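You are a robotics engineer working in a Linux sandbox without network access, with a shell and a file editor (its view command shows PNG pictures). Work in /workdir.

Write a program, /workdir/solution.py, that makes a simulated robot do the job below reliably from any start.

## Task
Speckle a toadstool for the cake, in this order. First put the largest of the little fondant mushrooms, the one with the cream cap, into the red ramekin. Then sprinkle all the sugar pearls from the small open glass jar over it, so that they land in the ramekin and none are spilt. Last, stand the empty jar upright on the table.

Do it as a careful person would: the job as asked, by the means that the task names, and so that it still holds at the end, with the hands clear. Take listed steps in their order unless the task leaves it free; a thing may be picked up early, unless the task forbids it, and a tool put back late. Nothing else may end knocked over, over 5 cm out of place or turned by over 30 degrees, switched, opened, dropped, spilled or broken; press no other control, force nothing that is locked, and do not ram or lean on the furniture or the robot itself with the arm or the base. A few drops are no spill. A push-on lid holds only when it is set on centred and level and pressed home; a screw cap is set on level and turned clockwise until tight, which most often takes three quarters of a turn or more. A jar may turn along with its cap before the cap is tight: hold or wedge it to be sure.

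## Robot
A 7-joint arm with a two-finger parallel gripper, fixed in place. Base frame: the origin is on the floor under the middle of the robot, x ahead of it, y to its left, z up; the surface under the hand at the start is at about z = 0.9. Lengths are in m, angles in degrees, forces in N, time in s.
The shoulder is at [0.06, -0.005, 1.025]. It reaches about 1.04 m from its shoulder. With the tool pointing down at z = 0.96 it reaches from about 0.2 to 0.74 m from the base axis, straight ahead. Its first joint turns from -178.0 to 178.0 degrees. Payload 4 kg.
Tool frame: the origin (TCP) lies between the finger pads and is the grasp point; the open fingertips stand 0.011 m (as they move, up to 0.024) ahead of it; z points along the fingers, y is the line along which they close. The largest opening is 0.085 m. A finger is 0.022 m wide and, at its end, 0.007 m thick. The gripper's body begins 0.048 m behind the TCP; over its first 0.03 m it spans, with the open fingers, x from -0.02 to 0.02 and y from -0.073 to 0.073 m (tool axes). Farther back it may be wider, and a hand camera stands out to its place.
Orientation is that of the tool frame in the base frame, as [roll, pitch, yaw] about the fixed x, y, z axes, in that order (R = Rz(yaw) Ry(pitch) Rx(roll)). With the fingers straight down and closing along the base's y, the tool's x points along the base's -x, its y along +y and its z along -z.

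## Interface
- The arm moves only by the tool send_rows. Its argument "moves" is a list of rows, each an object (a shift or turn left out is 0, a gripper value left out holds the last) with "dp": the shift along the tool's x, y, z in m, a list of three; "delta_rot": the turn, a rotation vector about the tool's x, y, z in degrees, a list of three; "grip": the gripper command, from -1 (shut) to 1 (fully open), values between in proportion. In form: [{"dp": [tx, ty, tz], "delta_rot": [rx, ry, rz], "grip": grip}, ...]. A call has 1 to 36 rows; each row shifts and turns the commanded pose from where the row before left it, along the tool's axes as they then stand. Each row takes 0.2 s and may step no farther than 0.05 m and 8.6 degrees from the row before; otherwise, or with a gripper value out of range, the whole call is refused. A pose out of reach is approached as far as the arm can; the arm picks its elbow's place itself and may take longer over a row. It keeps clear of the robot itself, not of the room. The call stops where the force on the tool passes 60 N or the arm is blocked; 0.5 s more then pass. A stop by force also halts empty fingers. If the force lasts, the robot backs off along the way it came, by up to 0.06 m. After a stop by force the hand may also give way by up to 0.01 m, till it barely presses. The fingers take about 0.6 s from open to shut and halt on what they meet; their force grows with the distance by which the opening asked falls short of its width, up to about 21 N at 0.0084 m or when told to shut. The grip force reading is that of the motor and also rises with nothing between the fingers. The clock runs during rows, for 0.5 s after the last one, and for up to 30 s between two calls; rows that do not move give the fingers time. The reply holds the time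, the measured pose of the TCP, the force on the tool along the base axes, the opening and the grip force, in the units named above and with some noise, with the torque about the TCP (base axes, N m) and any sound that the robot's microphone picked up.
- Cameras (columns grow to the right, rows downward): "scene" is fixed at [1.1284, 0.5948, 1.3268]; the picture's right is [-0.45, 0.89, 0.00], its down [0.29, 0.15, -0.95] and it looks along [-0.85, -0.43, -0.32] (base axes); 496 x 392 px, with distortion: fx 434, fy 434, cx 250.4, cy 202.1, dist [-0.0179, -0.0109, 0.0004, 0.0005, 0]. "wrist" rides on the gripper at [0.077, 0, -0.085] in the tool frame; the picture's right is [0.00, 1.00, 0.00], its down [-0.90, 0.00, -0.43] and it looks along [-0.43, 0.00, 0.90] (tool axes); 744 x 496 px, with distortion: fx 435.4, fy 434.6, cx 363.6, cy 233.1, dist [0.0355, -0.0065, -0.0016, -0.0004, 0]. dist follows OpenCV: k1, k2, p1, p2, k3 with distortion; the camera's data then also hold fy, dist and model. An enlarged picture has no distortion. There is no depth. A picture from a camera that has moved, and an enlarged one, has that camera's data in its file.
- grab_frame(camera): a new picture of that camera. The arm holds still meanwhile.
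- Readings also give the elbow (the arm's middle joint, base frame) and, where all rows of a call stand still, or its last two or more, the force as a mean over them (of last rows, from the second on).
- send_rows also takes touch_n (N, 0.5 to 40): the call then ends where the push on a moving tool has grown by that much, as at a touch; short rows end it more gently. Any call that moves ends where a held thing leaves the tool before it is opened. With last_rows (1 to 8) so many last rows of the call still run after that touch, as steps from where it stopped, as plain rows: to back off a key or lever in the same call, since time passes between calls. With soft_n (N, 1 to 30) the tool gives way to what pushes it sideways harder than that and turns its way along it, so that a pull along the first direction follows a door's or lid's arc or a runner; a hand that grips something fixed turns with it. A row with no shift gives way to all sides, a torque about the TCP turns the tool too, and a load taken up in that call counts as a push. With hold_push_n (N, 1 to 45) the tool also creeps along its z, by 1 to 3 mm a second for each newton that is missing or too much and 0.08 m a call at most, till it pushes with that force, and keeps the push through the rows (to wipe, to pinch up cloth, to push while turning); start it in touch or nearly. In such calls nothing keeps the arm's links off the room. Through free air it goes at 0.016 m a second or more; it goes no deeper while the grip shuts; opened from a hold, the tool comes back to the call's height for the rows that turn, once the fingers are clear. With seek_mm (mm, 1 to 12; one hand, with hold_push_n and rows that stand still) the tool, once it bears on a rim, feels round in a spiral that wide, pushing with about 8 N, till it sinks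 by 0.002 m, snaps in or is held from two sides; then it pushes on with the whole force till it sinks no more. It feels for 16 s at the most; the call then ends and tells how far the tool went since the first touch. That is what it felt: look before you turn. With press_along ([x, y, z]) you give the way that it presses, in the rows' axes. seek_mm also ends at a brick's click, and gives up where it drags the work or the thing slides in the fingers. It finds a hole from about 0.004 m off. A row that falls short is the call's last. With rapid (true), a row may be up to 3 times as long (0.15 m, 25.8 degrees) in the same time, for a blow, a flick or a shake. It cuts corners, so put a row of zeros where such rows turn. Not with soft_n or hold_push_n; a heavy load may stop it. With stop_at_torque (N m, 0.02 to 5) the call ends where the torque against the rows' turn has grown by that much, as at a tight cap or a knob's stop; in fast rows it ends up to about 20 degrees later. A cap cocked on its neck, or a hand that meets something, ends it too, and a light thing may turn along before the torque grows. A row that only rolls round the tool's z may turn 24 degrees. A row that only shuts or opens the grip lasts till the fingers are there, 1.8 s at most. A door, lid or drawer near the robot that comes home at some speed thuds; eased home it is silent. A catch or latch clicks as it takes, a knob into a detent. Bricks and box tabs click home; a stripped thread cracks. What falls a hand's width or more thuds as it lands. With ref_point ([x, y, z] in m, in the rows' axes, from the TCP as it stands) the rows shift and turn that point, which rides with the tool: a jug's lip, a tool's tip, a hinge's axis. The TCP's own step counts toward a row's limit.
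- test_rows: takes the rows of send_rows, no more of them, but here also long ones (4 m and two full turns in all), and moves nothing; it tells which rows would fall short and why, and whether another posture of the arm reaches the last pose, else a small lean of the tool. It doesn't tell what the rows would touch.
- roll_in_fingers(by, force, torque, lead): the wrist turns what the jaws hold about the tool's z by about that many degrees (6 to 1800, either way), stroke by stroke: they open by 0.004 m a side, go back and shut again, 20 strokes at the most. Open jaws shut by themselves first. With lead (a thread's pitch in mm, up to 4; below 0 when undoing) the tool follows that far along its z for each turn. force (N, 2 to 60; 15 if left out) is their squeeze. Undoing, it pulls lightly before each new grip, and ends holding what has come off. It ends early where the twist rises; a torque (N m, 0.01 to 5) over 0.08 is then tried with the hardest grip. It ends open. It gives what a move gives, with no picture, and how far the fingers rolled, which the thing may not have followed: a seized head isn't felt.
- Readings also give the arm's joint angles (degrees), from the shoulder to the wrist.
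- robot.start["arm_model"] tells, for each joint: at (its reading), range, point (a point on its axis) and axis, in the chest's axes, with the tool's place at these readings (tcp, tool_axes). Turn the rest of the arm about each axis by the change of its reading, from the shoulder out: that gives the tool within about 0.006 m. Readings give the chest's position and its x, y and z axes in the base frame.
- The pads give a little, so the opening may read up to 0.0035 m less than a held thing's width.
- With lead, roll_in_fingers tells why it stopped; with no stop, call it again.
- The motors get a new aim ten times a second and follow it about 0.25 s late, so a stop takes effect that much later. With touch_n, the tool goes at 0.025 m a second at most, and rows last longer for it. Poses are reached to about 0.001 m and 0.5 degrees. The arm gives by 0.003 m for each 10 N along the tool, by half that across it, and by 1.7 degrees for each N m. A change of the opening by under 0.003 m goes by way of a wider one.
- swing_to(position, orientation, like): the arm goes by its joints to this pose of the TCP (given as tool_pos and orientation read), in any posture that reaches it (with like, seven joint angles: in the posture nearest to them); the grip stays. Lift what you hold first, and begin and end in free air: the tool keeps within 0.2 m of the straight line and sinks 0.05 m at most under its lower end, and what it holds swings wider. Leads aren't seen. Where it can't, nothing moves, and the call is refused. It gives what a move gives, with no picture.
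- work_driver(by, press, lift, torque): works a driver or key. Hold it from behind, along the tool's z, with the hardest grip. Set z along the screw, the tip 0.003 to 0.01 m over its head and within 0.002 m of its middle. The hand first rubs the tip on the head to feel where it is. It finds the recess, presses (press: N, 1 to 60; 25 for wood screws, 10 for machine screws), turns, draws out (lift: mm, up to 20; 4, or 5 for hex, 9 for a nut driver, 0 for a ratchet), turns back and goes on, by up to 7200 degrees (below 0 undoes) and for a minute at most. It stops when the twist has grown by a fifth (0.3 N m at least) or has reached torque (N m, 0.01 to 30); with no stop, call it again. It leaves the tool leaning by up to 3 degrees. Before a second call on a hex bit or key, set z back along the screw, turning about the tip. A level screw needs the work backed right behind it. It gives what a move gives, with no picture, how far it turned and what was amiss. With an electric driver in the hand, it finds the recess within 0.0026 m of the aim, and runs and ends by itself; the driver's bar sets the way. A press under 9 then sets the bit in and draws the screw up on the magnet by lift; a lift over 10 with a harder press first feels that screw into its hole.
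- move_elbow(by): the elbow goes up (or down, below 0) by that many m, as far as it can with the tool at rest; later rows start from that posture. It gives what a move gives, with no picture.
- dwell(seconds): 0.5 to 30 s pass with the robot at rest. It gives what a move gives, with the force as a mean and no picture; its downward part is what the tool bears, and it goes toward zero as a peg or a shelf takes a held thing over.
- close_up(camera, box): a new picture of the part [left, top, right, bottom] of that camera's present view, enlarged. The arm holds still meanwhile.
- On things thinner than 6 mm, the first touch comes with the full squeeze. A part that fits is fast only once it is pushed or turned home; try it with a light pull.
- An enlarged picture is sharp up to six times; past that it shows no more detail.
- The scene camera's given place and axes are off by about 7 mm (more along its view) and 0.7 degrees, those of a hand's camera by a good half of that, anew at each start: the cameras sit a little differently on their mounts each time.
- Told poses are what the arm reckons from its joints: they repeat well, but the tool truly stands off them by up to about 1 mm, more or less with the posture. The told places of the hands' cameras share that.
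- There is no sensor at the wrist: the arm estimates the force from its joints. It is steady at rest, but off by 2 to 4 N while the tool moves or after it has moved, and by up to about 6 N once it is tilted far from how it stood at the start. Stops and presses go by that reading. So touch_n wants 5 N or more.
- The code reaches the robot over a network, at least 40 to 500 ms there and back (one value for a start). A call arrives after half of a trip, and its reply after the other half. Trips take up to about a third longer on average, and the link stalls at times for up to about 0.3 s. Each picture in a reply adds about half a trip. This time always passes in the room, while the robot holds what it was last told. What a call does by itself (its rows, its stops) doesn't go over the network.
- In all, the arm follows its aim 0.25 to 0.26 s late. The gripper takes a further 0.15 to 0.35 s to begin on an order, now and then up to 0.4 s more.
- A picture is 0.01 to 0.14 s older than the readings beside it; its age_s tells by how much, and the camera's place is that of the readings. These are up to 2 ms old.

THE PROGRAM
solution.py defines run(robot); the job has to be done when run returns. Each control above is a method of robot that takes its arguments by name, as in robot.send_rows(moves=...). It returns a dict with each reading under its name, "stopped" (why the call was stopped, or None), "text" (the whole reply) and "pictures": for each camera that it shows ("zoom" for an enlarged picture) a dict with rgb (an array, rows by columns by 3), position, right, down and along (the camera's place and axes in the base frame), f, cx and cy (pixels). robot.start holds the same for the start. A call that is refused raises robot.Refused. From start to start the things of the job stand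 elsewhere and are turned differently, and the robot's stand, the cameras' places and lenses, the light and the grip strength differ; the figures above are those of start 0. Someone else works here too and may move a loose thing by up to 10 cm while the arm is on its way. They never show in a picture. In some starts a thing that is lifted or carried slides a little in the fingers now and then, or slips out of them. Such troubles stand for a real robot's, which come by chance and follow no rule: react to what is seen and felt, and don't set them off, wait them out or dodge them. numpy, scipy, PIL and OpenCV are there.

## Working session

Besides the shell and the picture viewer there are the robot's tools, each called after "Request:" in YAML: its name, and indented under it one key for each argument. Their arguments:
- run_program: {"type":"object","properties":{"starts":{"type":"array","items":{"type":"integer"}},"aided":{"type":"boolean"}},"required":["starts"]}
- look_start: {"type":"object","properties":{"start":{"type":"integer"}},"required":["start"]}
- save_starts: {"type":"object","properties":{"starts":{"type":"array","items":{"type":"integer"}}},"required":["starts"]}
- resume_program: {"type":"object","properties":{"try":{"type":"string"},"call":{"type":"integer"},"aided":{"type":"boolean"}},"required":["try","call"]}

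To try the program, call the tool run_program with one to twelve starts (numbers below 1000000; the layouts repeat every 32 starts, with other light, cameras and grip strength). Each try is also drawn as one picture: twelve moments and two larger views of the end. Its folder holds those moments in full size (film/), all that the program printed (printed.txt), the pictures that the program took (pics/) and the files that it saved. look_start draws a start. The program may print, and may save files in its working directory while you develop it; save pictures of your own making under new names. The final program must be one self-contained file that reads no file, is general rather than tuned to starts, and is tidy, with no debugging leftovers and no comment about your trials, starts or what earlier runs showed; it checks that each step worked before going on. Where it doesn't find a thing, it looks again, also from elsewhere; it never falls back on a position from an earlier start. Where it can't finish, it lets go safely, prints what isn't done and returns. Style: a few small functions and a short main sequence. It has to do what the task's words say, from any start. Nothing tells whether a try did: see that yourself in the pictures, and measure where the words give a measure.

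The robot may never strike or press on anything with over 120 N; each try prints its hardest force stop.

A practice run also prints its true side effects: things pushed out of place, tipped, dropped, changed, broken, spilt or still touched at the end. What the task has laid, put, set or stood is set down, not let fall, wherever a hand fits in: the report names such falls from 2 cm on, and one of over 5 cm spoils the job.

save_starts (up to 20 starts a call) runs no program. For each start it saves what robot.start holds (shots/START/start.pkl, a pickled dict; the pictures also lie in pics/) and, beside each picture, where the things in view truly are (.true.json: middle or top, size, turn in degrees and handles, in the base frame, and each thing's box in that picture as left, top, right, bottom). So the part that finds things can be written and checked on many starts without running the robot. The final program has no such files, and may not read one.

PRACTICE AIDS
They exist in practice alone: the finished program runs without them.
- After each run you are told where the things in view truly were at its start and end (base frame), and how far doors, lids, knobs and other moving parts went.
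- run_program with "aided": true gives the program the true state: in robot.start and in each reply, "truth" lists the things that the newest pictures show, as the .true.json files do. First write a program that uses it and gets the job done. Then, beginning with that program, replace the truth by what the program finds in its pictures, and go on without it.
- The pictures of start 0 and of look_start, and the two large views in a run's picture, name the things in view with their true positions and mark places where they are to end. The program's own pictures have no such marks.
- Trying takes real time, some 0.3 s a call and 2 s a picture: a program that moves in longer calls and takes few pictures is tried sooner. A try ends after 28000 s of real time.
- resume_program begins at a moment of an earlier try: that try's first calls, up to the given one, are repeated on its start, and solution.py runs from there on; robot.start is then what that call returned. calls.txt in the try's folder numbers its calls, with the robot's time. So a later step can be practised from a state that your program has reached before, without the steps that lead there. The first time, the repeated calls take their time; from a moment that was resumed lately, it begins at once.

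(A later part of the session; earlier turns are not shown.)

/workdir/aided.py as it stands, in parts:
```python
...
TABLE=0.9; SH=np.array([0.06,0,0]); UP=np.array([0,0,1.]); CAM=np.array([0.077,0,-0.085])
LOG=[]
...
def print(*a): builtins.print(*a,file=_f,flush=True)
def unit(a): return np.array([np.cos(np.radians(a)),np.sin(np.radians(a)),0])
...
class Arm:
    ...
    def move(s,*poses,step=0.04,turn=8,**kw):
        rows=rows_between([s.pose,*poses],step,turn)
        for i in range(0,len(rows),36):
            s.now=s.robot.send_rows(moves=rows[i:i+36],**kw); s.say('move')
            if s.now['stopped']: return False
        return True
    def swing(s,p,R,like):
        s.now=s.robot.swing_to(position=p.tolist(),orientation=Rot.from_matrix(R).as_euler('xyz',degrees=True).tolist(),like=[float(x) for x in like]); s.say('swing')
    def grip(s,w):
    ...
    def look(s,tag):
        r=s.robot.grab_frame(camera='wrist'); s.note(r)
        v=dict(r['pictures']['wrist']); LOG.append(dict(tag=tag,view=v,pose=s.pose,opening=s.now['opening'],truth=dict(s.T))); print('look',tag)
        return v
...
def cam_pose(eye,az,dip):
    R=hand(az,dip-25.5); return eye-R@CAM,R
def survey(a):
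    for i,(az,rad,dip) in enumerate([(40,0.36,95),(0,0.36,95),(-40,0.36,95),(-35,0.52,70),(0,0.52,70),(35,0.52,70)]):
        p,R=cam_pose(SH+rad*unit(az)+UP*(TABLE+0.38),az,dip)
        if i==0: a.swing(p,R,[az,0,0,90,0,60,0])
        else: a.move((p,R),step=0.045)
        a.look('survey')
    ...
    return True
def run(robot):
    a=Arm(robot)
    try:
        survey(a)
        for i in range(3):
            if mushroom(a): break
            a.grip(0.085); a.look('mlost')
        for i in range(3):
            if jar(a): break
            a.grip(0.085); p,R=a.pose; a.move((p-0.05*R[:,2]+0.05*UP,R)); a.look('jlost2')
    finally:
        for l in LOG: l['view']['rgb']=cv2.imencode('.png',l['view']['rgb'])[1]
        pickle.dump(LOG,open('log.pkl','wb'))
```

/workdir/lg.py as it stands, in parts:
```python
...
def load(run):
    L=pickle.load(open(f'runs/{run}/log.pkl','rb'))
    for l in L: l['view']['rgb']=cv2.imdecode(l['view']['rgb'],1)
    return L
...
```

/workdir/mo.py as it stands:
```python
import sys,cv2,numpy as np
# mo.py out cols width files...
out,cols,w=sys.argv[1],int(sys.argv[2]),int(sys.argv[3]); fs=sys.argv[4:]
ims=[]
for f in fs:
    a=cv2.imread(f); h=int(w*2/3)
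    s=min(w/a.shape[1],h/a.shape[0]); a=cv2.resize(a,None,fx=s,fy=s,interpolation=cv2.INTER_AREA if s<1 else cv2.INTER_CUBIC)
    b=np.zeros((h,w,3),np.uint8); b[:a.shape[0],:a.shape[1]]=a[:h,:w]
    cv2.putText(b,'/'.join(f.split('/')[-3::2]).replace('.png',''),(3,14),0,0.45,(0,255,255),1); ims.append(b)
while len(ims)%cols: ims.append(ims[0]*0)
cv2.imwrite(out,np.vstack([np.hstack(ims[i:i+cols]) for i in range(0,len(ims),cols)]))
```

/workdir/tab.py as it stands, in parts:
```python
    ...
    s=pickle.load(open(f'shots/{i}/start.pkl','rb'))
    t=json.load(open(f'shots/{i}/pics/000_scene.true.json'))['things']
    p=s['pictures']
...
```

```bash
cd /workdir && cat > t2.py <<'E'
import json,numpy as np,collections
D=collections.defaultdict(list)
for i in range(32):
    seen=set()
    for c in('scene','wrist'):
        for x in json.load(open(f'shots/{i}/pics/000_{c}.true.json'))['things']:
            k=(x['name'],tuple(x.get('centre',x.get('top'))))
            if k in seen: continue
            seen.add(k); D[x['name']].append((i,x))
for n,l in D.items():
    z=[x.get('centre',x.get('top'))[2]-0.9 for i,x in l]
    print(n,len(l),len({i for i,x in l}),'size',np.round(np.min([x['size'] for i,x in l],0),3),np.round(np.max([x['size'] for i,x in l],0),3),'z',round(min(z),3),round(max(z),3),[k for k in l[0][1] if k not in('name','size','centre','yaw','tilt','box')])
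E
python3 t2.py
```

```text
fondant mushroom 72 32 size [0.021 0.016 0.015] [0.035 0.029 0.028] z 0.007 0.013 ['foot_top_z']
ramekin 32 32 size [0.09  0.088 0.046] [0.09  0.088 0.046] z 0.023 0.023 ['foot_top_z']
open jar of sugar pearls 32 32 size [0.06  0.058 0.085] [0.06  0.058 0.085] z 0.042 0.042 ['foot_top_z']
work table 32 32 size [1.2  0.92] [1.2  0.92] z 0.0 0.0 ['top']Traceback (most recent call last):
  File "/workdir/t2.py", line 12, in <module>
    print(n,len(l),len({i for i,x in l}),'size',np.round(np.min([x['size'] for i,x in l],0),3),np.round(np.max([x['size'] for i,x in l],0),3),'z',round(min(z),3),round(max(z),3),[k for k in l[0][1] if k not in('name','size','centre','yaw','tilt','box')])
                                                                 ~^^^^^^^^
KeyError: 'size'
```

```bash
cd /workdir && sed -i "s/x\['size'\] for/x.get('size',[0,0,0]) for/g; s/x.get('centre',x.get('top'))/x.get('centre',x.get('top',[0,0,0]))/g" t2.py && python3 t2.py; python3 -c "
import json;print(json.dumps(json.load(open('/workdir/shots/10/pics/000_scene.true.json')))[:1800])"; python3 mo.py v/a.png 6 310 $(for i in $(seq 0 31); do echo shots/$i/pics/000_scene.png; done)
```

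```text
fondant mushroom 72 32 size [0.021 0.016 0.015] [0.035 0.029 0.028] z 0.007 0.013 ['foot_top_z']
ramekin 32 32 size [0.09  0.088 0.046] [0.09  0.088 0.046] z 0.023 0.023 ['foot_top_z']
open jar of sugar pearls 32 32 size [0.06  0.058 0.085] [0.06  0.058 0.085] z 0.042 0.042 ['foot_top_z']
work table 32 32 size [1.2  0.92] [1.2  0.92] z 0.0 0.0 ['top']
phone side button 12 12 size [0 0 0] [0 0 0] z 0.005 0.005 ['handles', 'moves', 'axis', 'now', 'shut_open']
phone 8 8 size [0.078 0.16  0.01 ] [0.078 0.16  0.01 ] z 0.005 0.005 ['foot_top_z']
fine paintbrush 18 18 size [0.207 0.009 0.009] [0.207 0.009 0.009] z 0.004 0.004 ['foot_top_z']
icing lump 4 4 size [0.027 0.016 0.012] [0.027 0.016 0.012] z 0.006 0.006 ['foot_top_z']
icing spatula 2 2 size [0.142 0.027 0.014] [0.142 0.027 0.014] z 0.007 0.007 ['foot_top_z']
blue plunger 15 15 size [0 0 0] [0 0 0] z 0.031 0.031 ['handles', 'moves', 'axis', 'now', 'shut_open']
ganache lump 22 22 size [0.035 0.02  0.014] [0.035 0.02  0.014] z 0.021 0.021 ['foot_top_z']
chocolatey teaspoon 22 22 size [0.131 0.027 0.005] [0.131 0.027 0.005] z 0.024 0.024 ['foot_top_z']
flower plunger mould 3 3 size [0.03  0.03  0.025] [0.03  0.03  0.025] z 0.013 0.013 ['foot_top_z']
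unpainted meringue drop 85 17 size [0.009 0.009 0.007] [0.025 0.026 0.019] z 0.008 0.014 ['foot_top_z']
pink painted meringue drop 7 7 size [0.023 0.022 0.016] [0.023 0.022 0.016] z 0.012 0.012 ['foot_top_z']
wide paintbrush 13 13 size [0.24  0.017 0.012] [0.24  0.017 0.012] z 0.009 0.009 ['foot_top_z']
meringue stem 25 14 size [0.015 0.006 0.004] [0.033 0.014 0.01 ] z 0.006 0.009 ['foot_top_z']
yellow painted meringue drop 3 3 size [0.029 0.028 0.021] [0.029 0.028 0.021] z 0.015 0.015 ['foot_top_z']
paint plate 19 19 size [0.182 0.182 0.021] [0.182 0.182 0.021] z 0.01 0.01 ['foot_top_z']
white chocolate button 42 16 size [0.01  0.01  0.008] [0.016 0.016 0.008] z 0.004 0.004 ['foot_top_z']
unpainted meringue mushroom cap 15 8 size [0.035 0.035 0.012] [0.051 0.048 0.013] z 0.01 0.011 ['foot_top_z']
white chocolate chunk 15 15 size [0.05  0.032 0.012] [0.05  0.032 0.012] z 0.006 0.006 ['foot_top_z']
yellow painted meringue mushroom cap 2 2 size [0.042 0.041 0.012] [0.042 0.041 0.012] z 0.01 0.01 ['foot_top_z']
silicone leaf mould 1 1 size [0 0 0] [0 0 0] z 0.008 0.008 ['corners', 'top_z']
baking paper sheet 1 1 size [0 0 0] [0 0 0] z 0.0 0.0 ['corners', 'top_z', 'own_corners', 'lies_open']
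grey fondant lump 1 1 size [0.093 0.054 0.027] [0.093 0.054 0.027] z 0.014 0.014 ['foot_top_z']
fondant acorn 1 1 size [0.016 0.015 0.012] [0.016 0.015 0.012] z 0.006 0.006 ['foot_top_z']
cling film scrap 1 1 size [0 0 0] [0 0 0] z 0.003 0.003 ['corners', 'top_z', 'own_corners', 'lies_open']
half painted meringue drop 1 1 size [0.026 0.028 0.02 ] [0.026 0.028 0.02 ] z 0.014 0.014 ['foot_top_z']
{"time_s": 0.0, "things": [{"name": "fondant mushroom", "centre": [0.506, -0.044, 0.913], "size": [0.035, 0.029, 0.028], "yaw": -150.0, "tilt": 8, "foot_top_z": [0.896, 0.93], "box": [260, 322, 277, 336]}, {"name": "ramekin", "centre": [0.521, 0.337, 0.923], "size": [0.09, 0.088, 0.046], "yaw": -161.0, "tilt": 0, "foot_top_z": [0.9, 0.946], "box": [305, 227, 340, 259]}, {"name": "open jar of sugar pearls", "centre": [0.514, 0.091, 0.942], "size": [0.06, 0.058, 0.085], "yaw": 134.0, "tilt": 0, "foot_top_z": [0.9, 0.985], "box": [279, 260, 306, 307]}, {"name": "work table", "top": [0.509, 0.325, 0.9], "size": [1.2, 0.92], "yaw": 135.0}, {"name": "paint plate", "centre": [0.341, 0.124, 0.91], "size": [0.182, 0.182, 0.021], "yaw": 135.0, "tilt": 0, "foot_top_z": [0.9, 0.921], "box": [186, 252, 264, 292]}, {"name": "chocolatey teaspoon", "centre": [0.395, 0.044, 0.924], "size": [0.131, 0.027, 0.005], "yaw": 119.0, "tilt": 17, "foot_top_z": [0.903, 0.946], "box": [225, 282, 239, 299]}, {"name": "unpainted meringue drop", "centre": [0.344, 0.328, 0.909], "size": [0.015, 0.016, 0.009], "yaw": 144.0, "tilt": 0, "foot_top_z": [0.904, 0.913]}, {"name": "unpainted meringue mushroom cap", "centre": [0.297, 0.299, 0.91], "size": [0.04, 0.041, 0.012], "yaw": 137.0, "tilt": 0, "foot_top_z": [0.904, 0.916], "box": [229, 236, 244, 245]}, {"name": "ganache lump", "centre": [0.347, 0.054, 0.921], "size":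 [0.035, 0.02, 0.014], "yaw": -173.0, "tilt": 24, "foot_top_z": [0.91, 0.932], "box": [208, 282, 222, 289]}, {"name": "unpainted meringue drop", "centre": [0.383, 0.362, 0.909], "size": [0.015, 0.015, 0.009], "yaw": 144.0, "tilt": 0, "foot_top_z": [0.904, 0.913]}, {"name": "meringue stem", "centre": [0.312, 0.346, 0.908], "size": [0.024, 0.009, 0.007], "yaw": 137.0, "tilt": 0, "foot_top_z":
```

View /workdir/v/a.png

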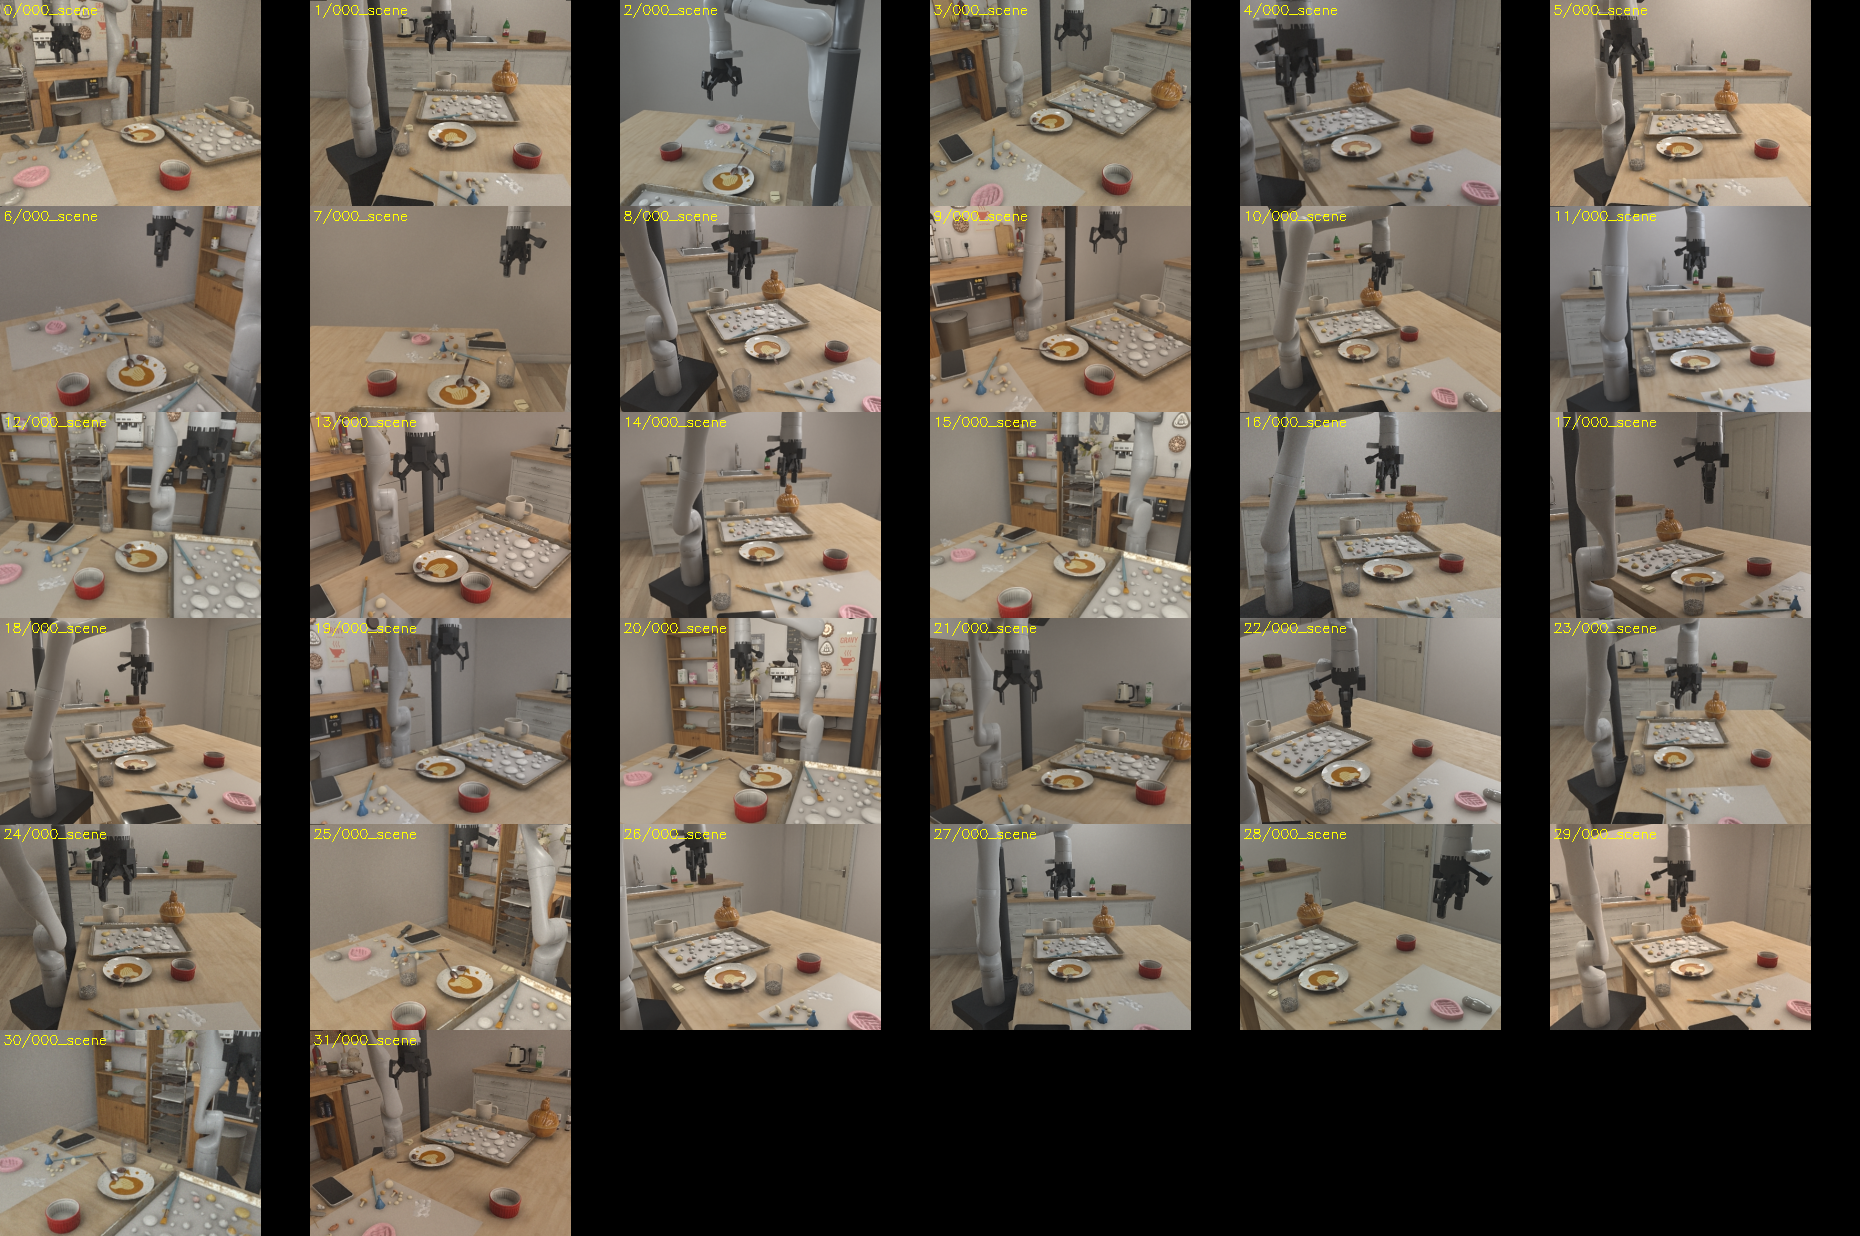

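```bash
cd /workdir && cat > t3.py <<'E'
import json,numpy as np,cv2,lg
def project(v,P):
    d=P-np.array(v['position']); z=d@np.array(v['along']); x=d@np.array(v['right'])/z; y=d@np.array(v['down'])/z
    k1,k2,p1,p2,k3=v['dist']; r=x*x+y*y; g=1+k1*r+k2*r*r
    u=v['cx']+v['f']*(x*g+2*p1*x*y+p2*(r+2*x*x)); w=v['cy']+v['fy']*(y*g+p1*(r+2*y*y)+2*p2*x*y)
    bad=(z<0.01)|(r>1.6); u[bad]=-9; return u.astype('f4'),w.astype('f4')
def T(i):
    t={}
    for x in json.load(open(f'shots/{i}/pics/000_scene.true.json'))['things']:
        if x['name']=='fondant mushroom' and x['size'][0]<0.033: continue
        t[x['name']]=x
    a=np.radians(t['work table']['yaw']); R=np.array([[np.cos(a),-np.sin(a)],[np.sin(a),np.cos(a)]]); o=np.array(t['work table']['top'][:2])
    return t,R,o
L=[l for l in lg.load('008_start10') if l['tag']=='survey']
t,R,o=T(10); s=0.0008
X,Y=np.meshgrid(np.arange(-0.62,0.35,s),np.arange(0.62,-0.25,-s))
P=np.dstack([np.dstack([X,Y])@R.T+o,X*0+0.9])
out=np.zeros(X.shape+(3,),np.uint8); best=np.full(X.shape,9e9)
for l in L:
    v=l['view']; u,w=project(v,P); im=cv2.remap(v['rgb'],u,w,1)
    ok=(u>0)&(u<743)&(w>0)&(w<495)&((w<280)|(abs(u-364)<140))
    c=np.where(ok,np.hypot(u-364,w-233),9e9); m=c<best; out[m]=im[m]; best[m]=c[m]
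out=np.ascontiguousarray(out[...,::-1])
for i in range(32):
    t,R,o=T(i)
    def px(p): q=(np.array(p[:2])-o)@R; return int((q[0]+0.62)/s),int((0.62-q[1])/s)
    for n,c in(('ramekin',(0,0,255)),('open jar of sugar pearls',(255,0,0)),('fondant mushroom',(0,160,0))):
        if n in t: cv2.circle(out,px(t[n]['centre']),3,c,-1); cv2.putText(out,str(i),px(t[n]['centre']),0,0.45,c,1)
    cv2.putText(out,str(i),px([0.06,0]),0,0.45,(255,255,255),1)
cv2.imwrite('v/a.png',out)
E
python3 t3.py
```

```text
(no output)
```

View /workdir/v/a.png

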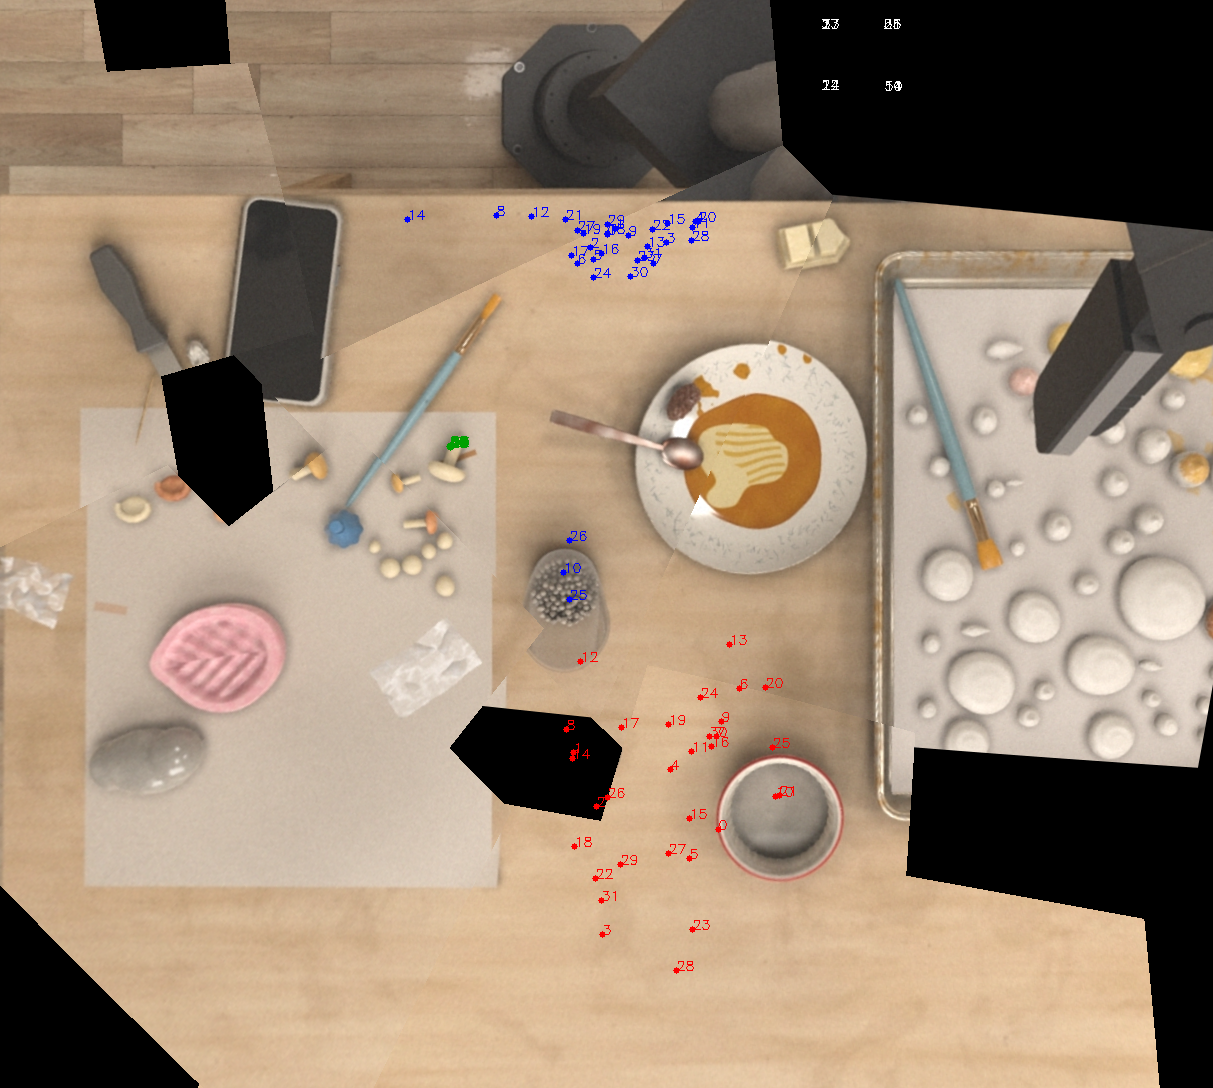

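```bash
cd /workdir && ls runs/008_start10/pics | head -8; cat runs/008_start10/pics/$(ls runs/008_start10/pics | grep json | sed -n 3p) | head -c 700; echo; head -5 runs/008_start10/calls.txt | cut -c1-200; cat > t4.py <<'E'
import json,numpy as np
for n in('ramekin','open jar of sugar pearls','fondant mushroom'):
    o=[]
    for i in range(32):
        for x in json.load(open(f'shots/{i}/pics/000_scene.true.json'))['things']:
            if x['name']==n and x['size'][0]>0.033:
                c=x['centre']; o.append(f"{i}:{np.hypot(c[0]-.06,c[1]):.2f}/{np.degrees(np.arctan2(c[1],c[0]-.06)):.0f}")
    print(n,*o)
E
python3 t4.py
python3 - <<'E'
s=open('/workdir/aided.py').read()
s=s[:s.index('def survey(a)')]+'''
def run(robot):
    a=Arm(robot); first=True
    try:
        for rad,dip,azs in((0.30,97,(50,20,-10,-40)),(0.46,90,(-32,-6,20,46)),(0.61,78,(42,20,-2,-24))):
            for az in azs:
                p,R=cam_pose(SH+rad*unit(az)+UP*(TABLE+0.36),az,dip)
                if first: a.swing(p,R,[az,0,0,90,0,60,0]); first=False
                else: a.move((p,R),step=0.045)
                a.look('survey')
    finally:
        for l in LOG: l['view']['rgb']=cv2.imencode('.png',l['view']['rgb'])[1]
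        pickle.dump(LOG,open('log.pkl','wb'))
'''
open('/workdir/solution.py','w').write(s)
E
```

```text
000_scene.json
000_scene.png
000_wrist.json
000_wrist.png
003_wrist.json
003_wrist.png
005_wrist.json
005_wrist.png
{"position": [0.3361, 0.233, 1.2788], "right": [0.6432, -0.7658, -0.0007], "down": [-0.7627, -0.6406, 0.0891], "along": [-0.0687, -0.0568, -0.996], "f": 435.4, "cx": 363.6, "cy": 233.1, "fy": 434.6, "dist": [0.0355, -0.0065, -0.0016, -0.0004, 0], "model": "radial", "age_s": 0.026}
1 8.1 s swing_to
2 8.2 s grab_frame
3 10.1 s send_rows
4 10.2 s grab_frame
5 12.6 s send_rows
ramekin 0:0.69/42 1:0.68/23 2:0.65/29 3:0.75/31 4:0.65/34 5:0.63/31 6:0.54/33 7:0.57/37 8:0.66/22 9:0.61/37 10:0.57/36 11:0.55/29 12:0.50/22 13:0.55/37 14:0.59/20 15:0.70/32 16:0.64/32 17:0.58/29 18:0.73/29 19:0.62/34 20:0.59/36 21:0.66/46 22:0.74/35 23:0.73/37 24:0.50/34 25:0.58/36 26:0.65/25 27:0.67/34 28:0.65/-13 29:0.74/32 30:0.63/32 31:0.73/27
open jar of sugar pearls 0:0.25/15 1:0.30/-1 2:0.26/-2 3:0.21/9 4:0.23/19 5:0.27/-15 6:0.31/-7 7:0.23/9 8:0.37/-12 9:0.27/9 10:0.46/11 11:0.19/-9 12:0.25/-22 13:0.26/13 14:0.40/-30 15:0.27/5 16:0.32/1 17:0.27/-3 18:0.27/6 19:0.29/3 20:0.25/9 21:0.26/8 22:0.23/23 23:0.24/7 24:0.24/-6 25:0.52/16 26:0.48/13 27:0.25/-5 28:0.78/34 29:0.27/5 30:0.32/6 31:0.27/-1
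fondant mushroom 0:0.46/12 1:0.52/3 2:0.45/3 3:0.45/3 4:0.49/7 5:0.45/-6 6:0.48/-1 7:0.45/3 8:0.52/3 9:0.49/7 10:0.45/-6 11:0.45/-6 12:0.41/-1 13:0.49/7 14:0.45/-6 15:0.52/3 16:0.52/3 17:0.45/3 18:0.49/7 19:0.49/7 20:0.52/3 21:0.46/12 22:0.46/12 23:0.45/3 24:0.41/-1 25:0.48/-1 26:0.48/-1 27:0.45/3 28:0.53/31 29:0.49/7 30:0.52/3 31:0.48/-1
```

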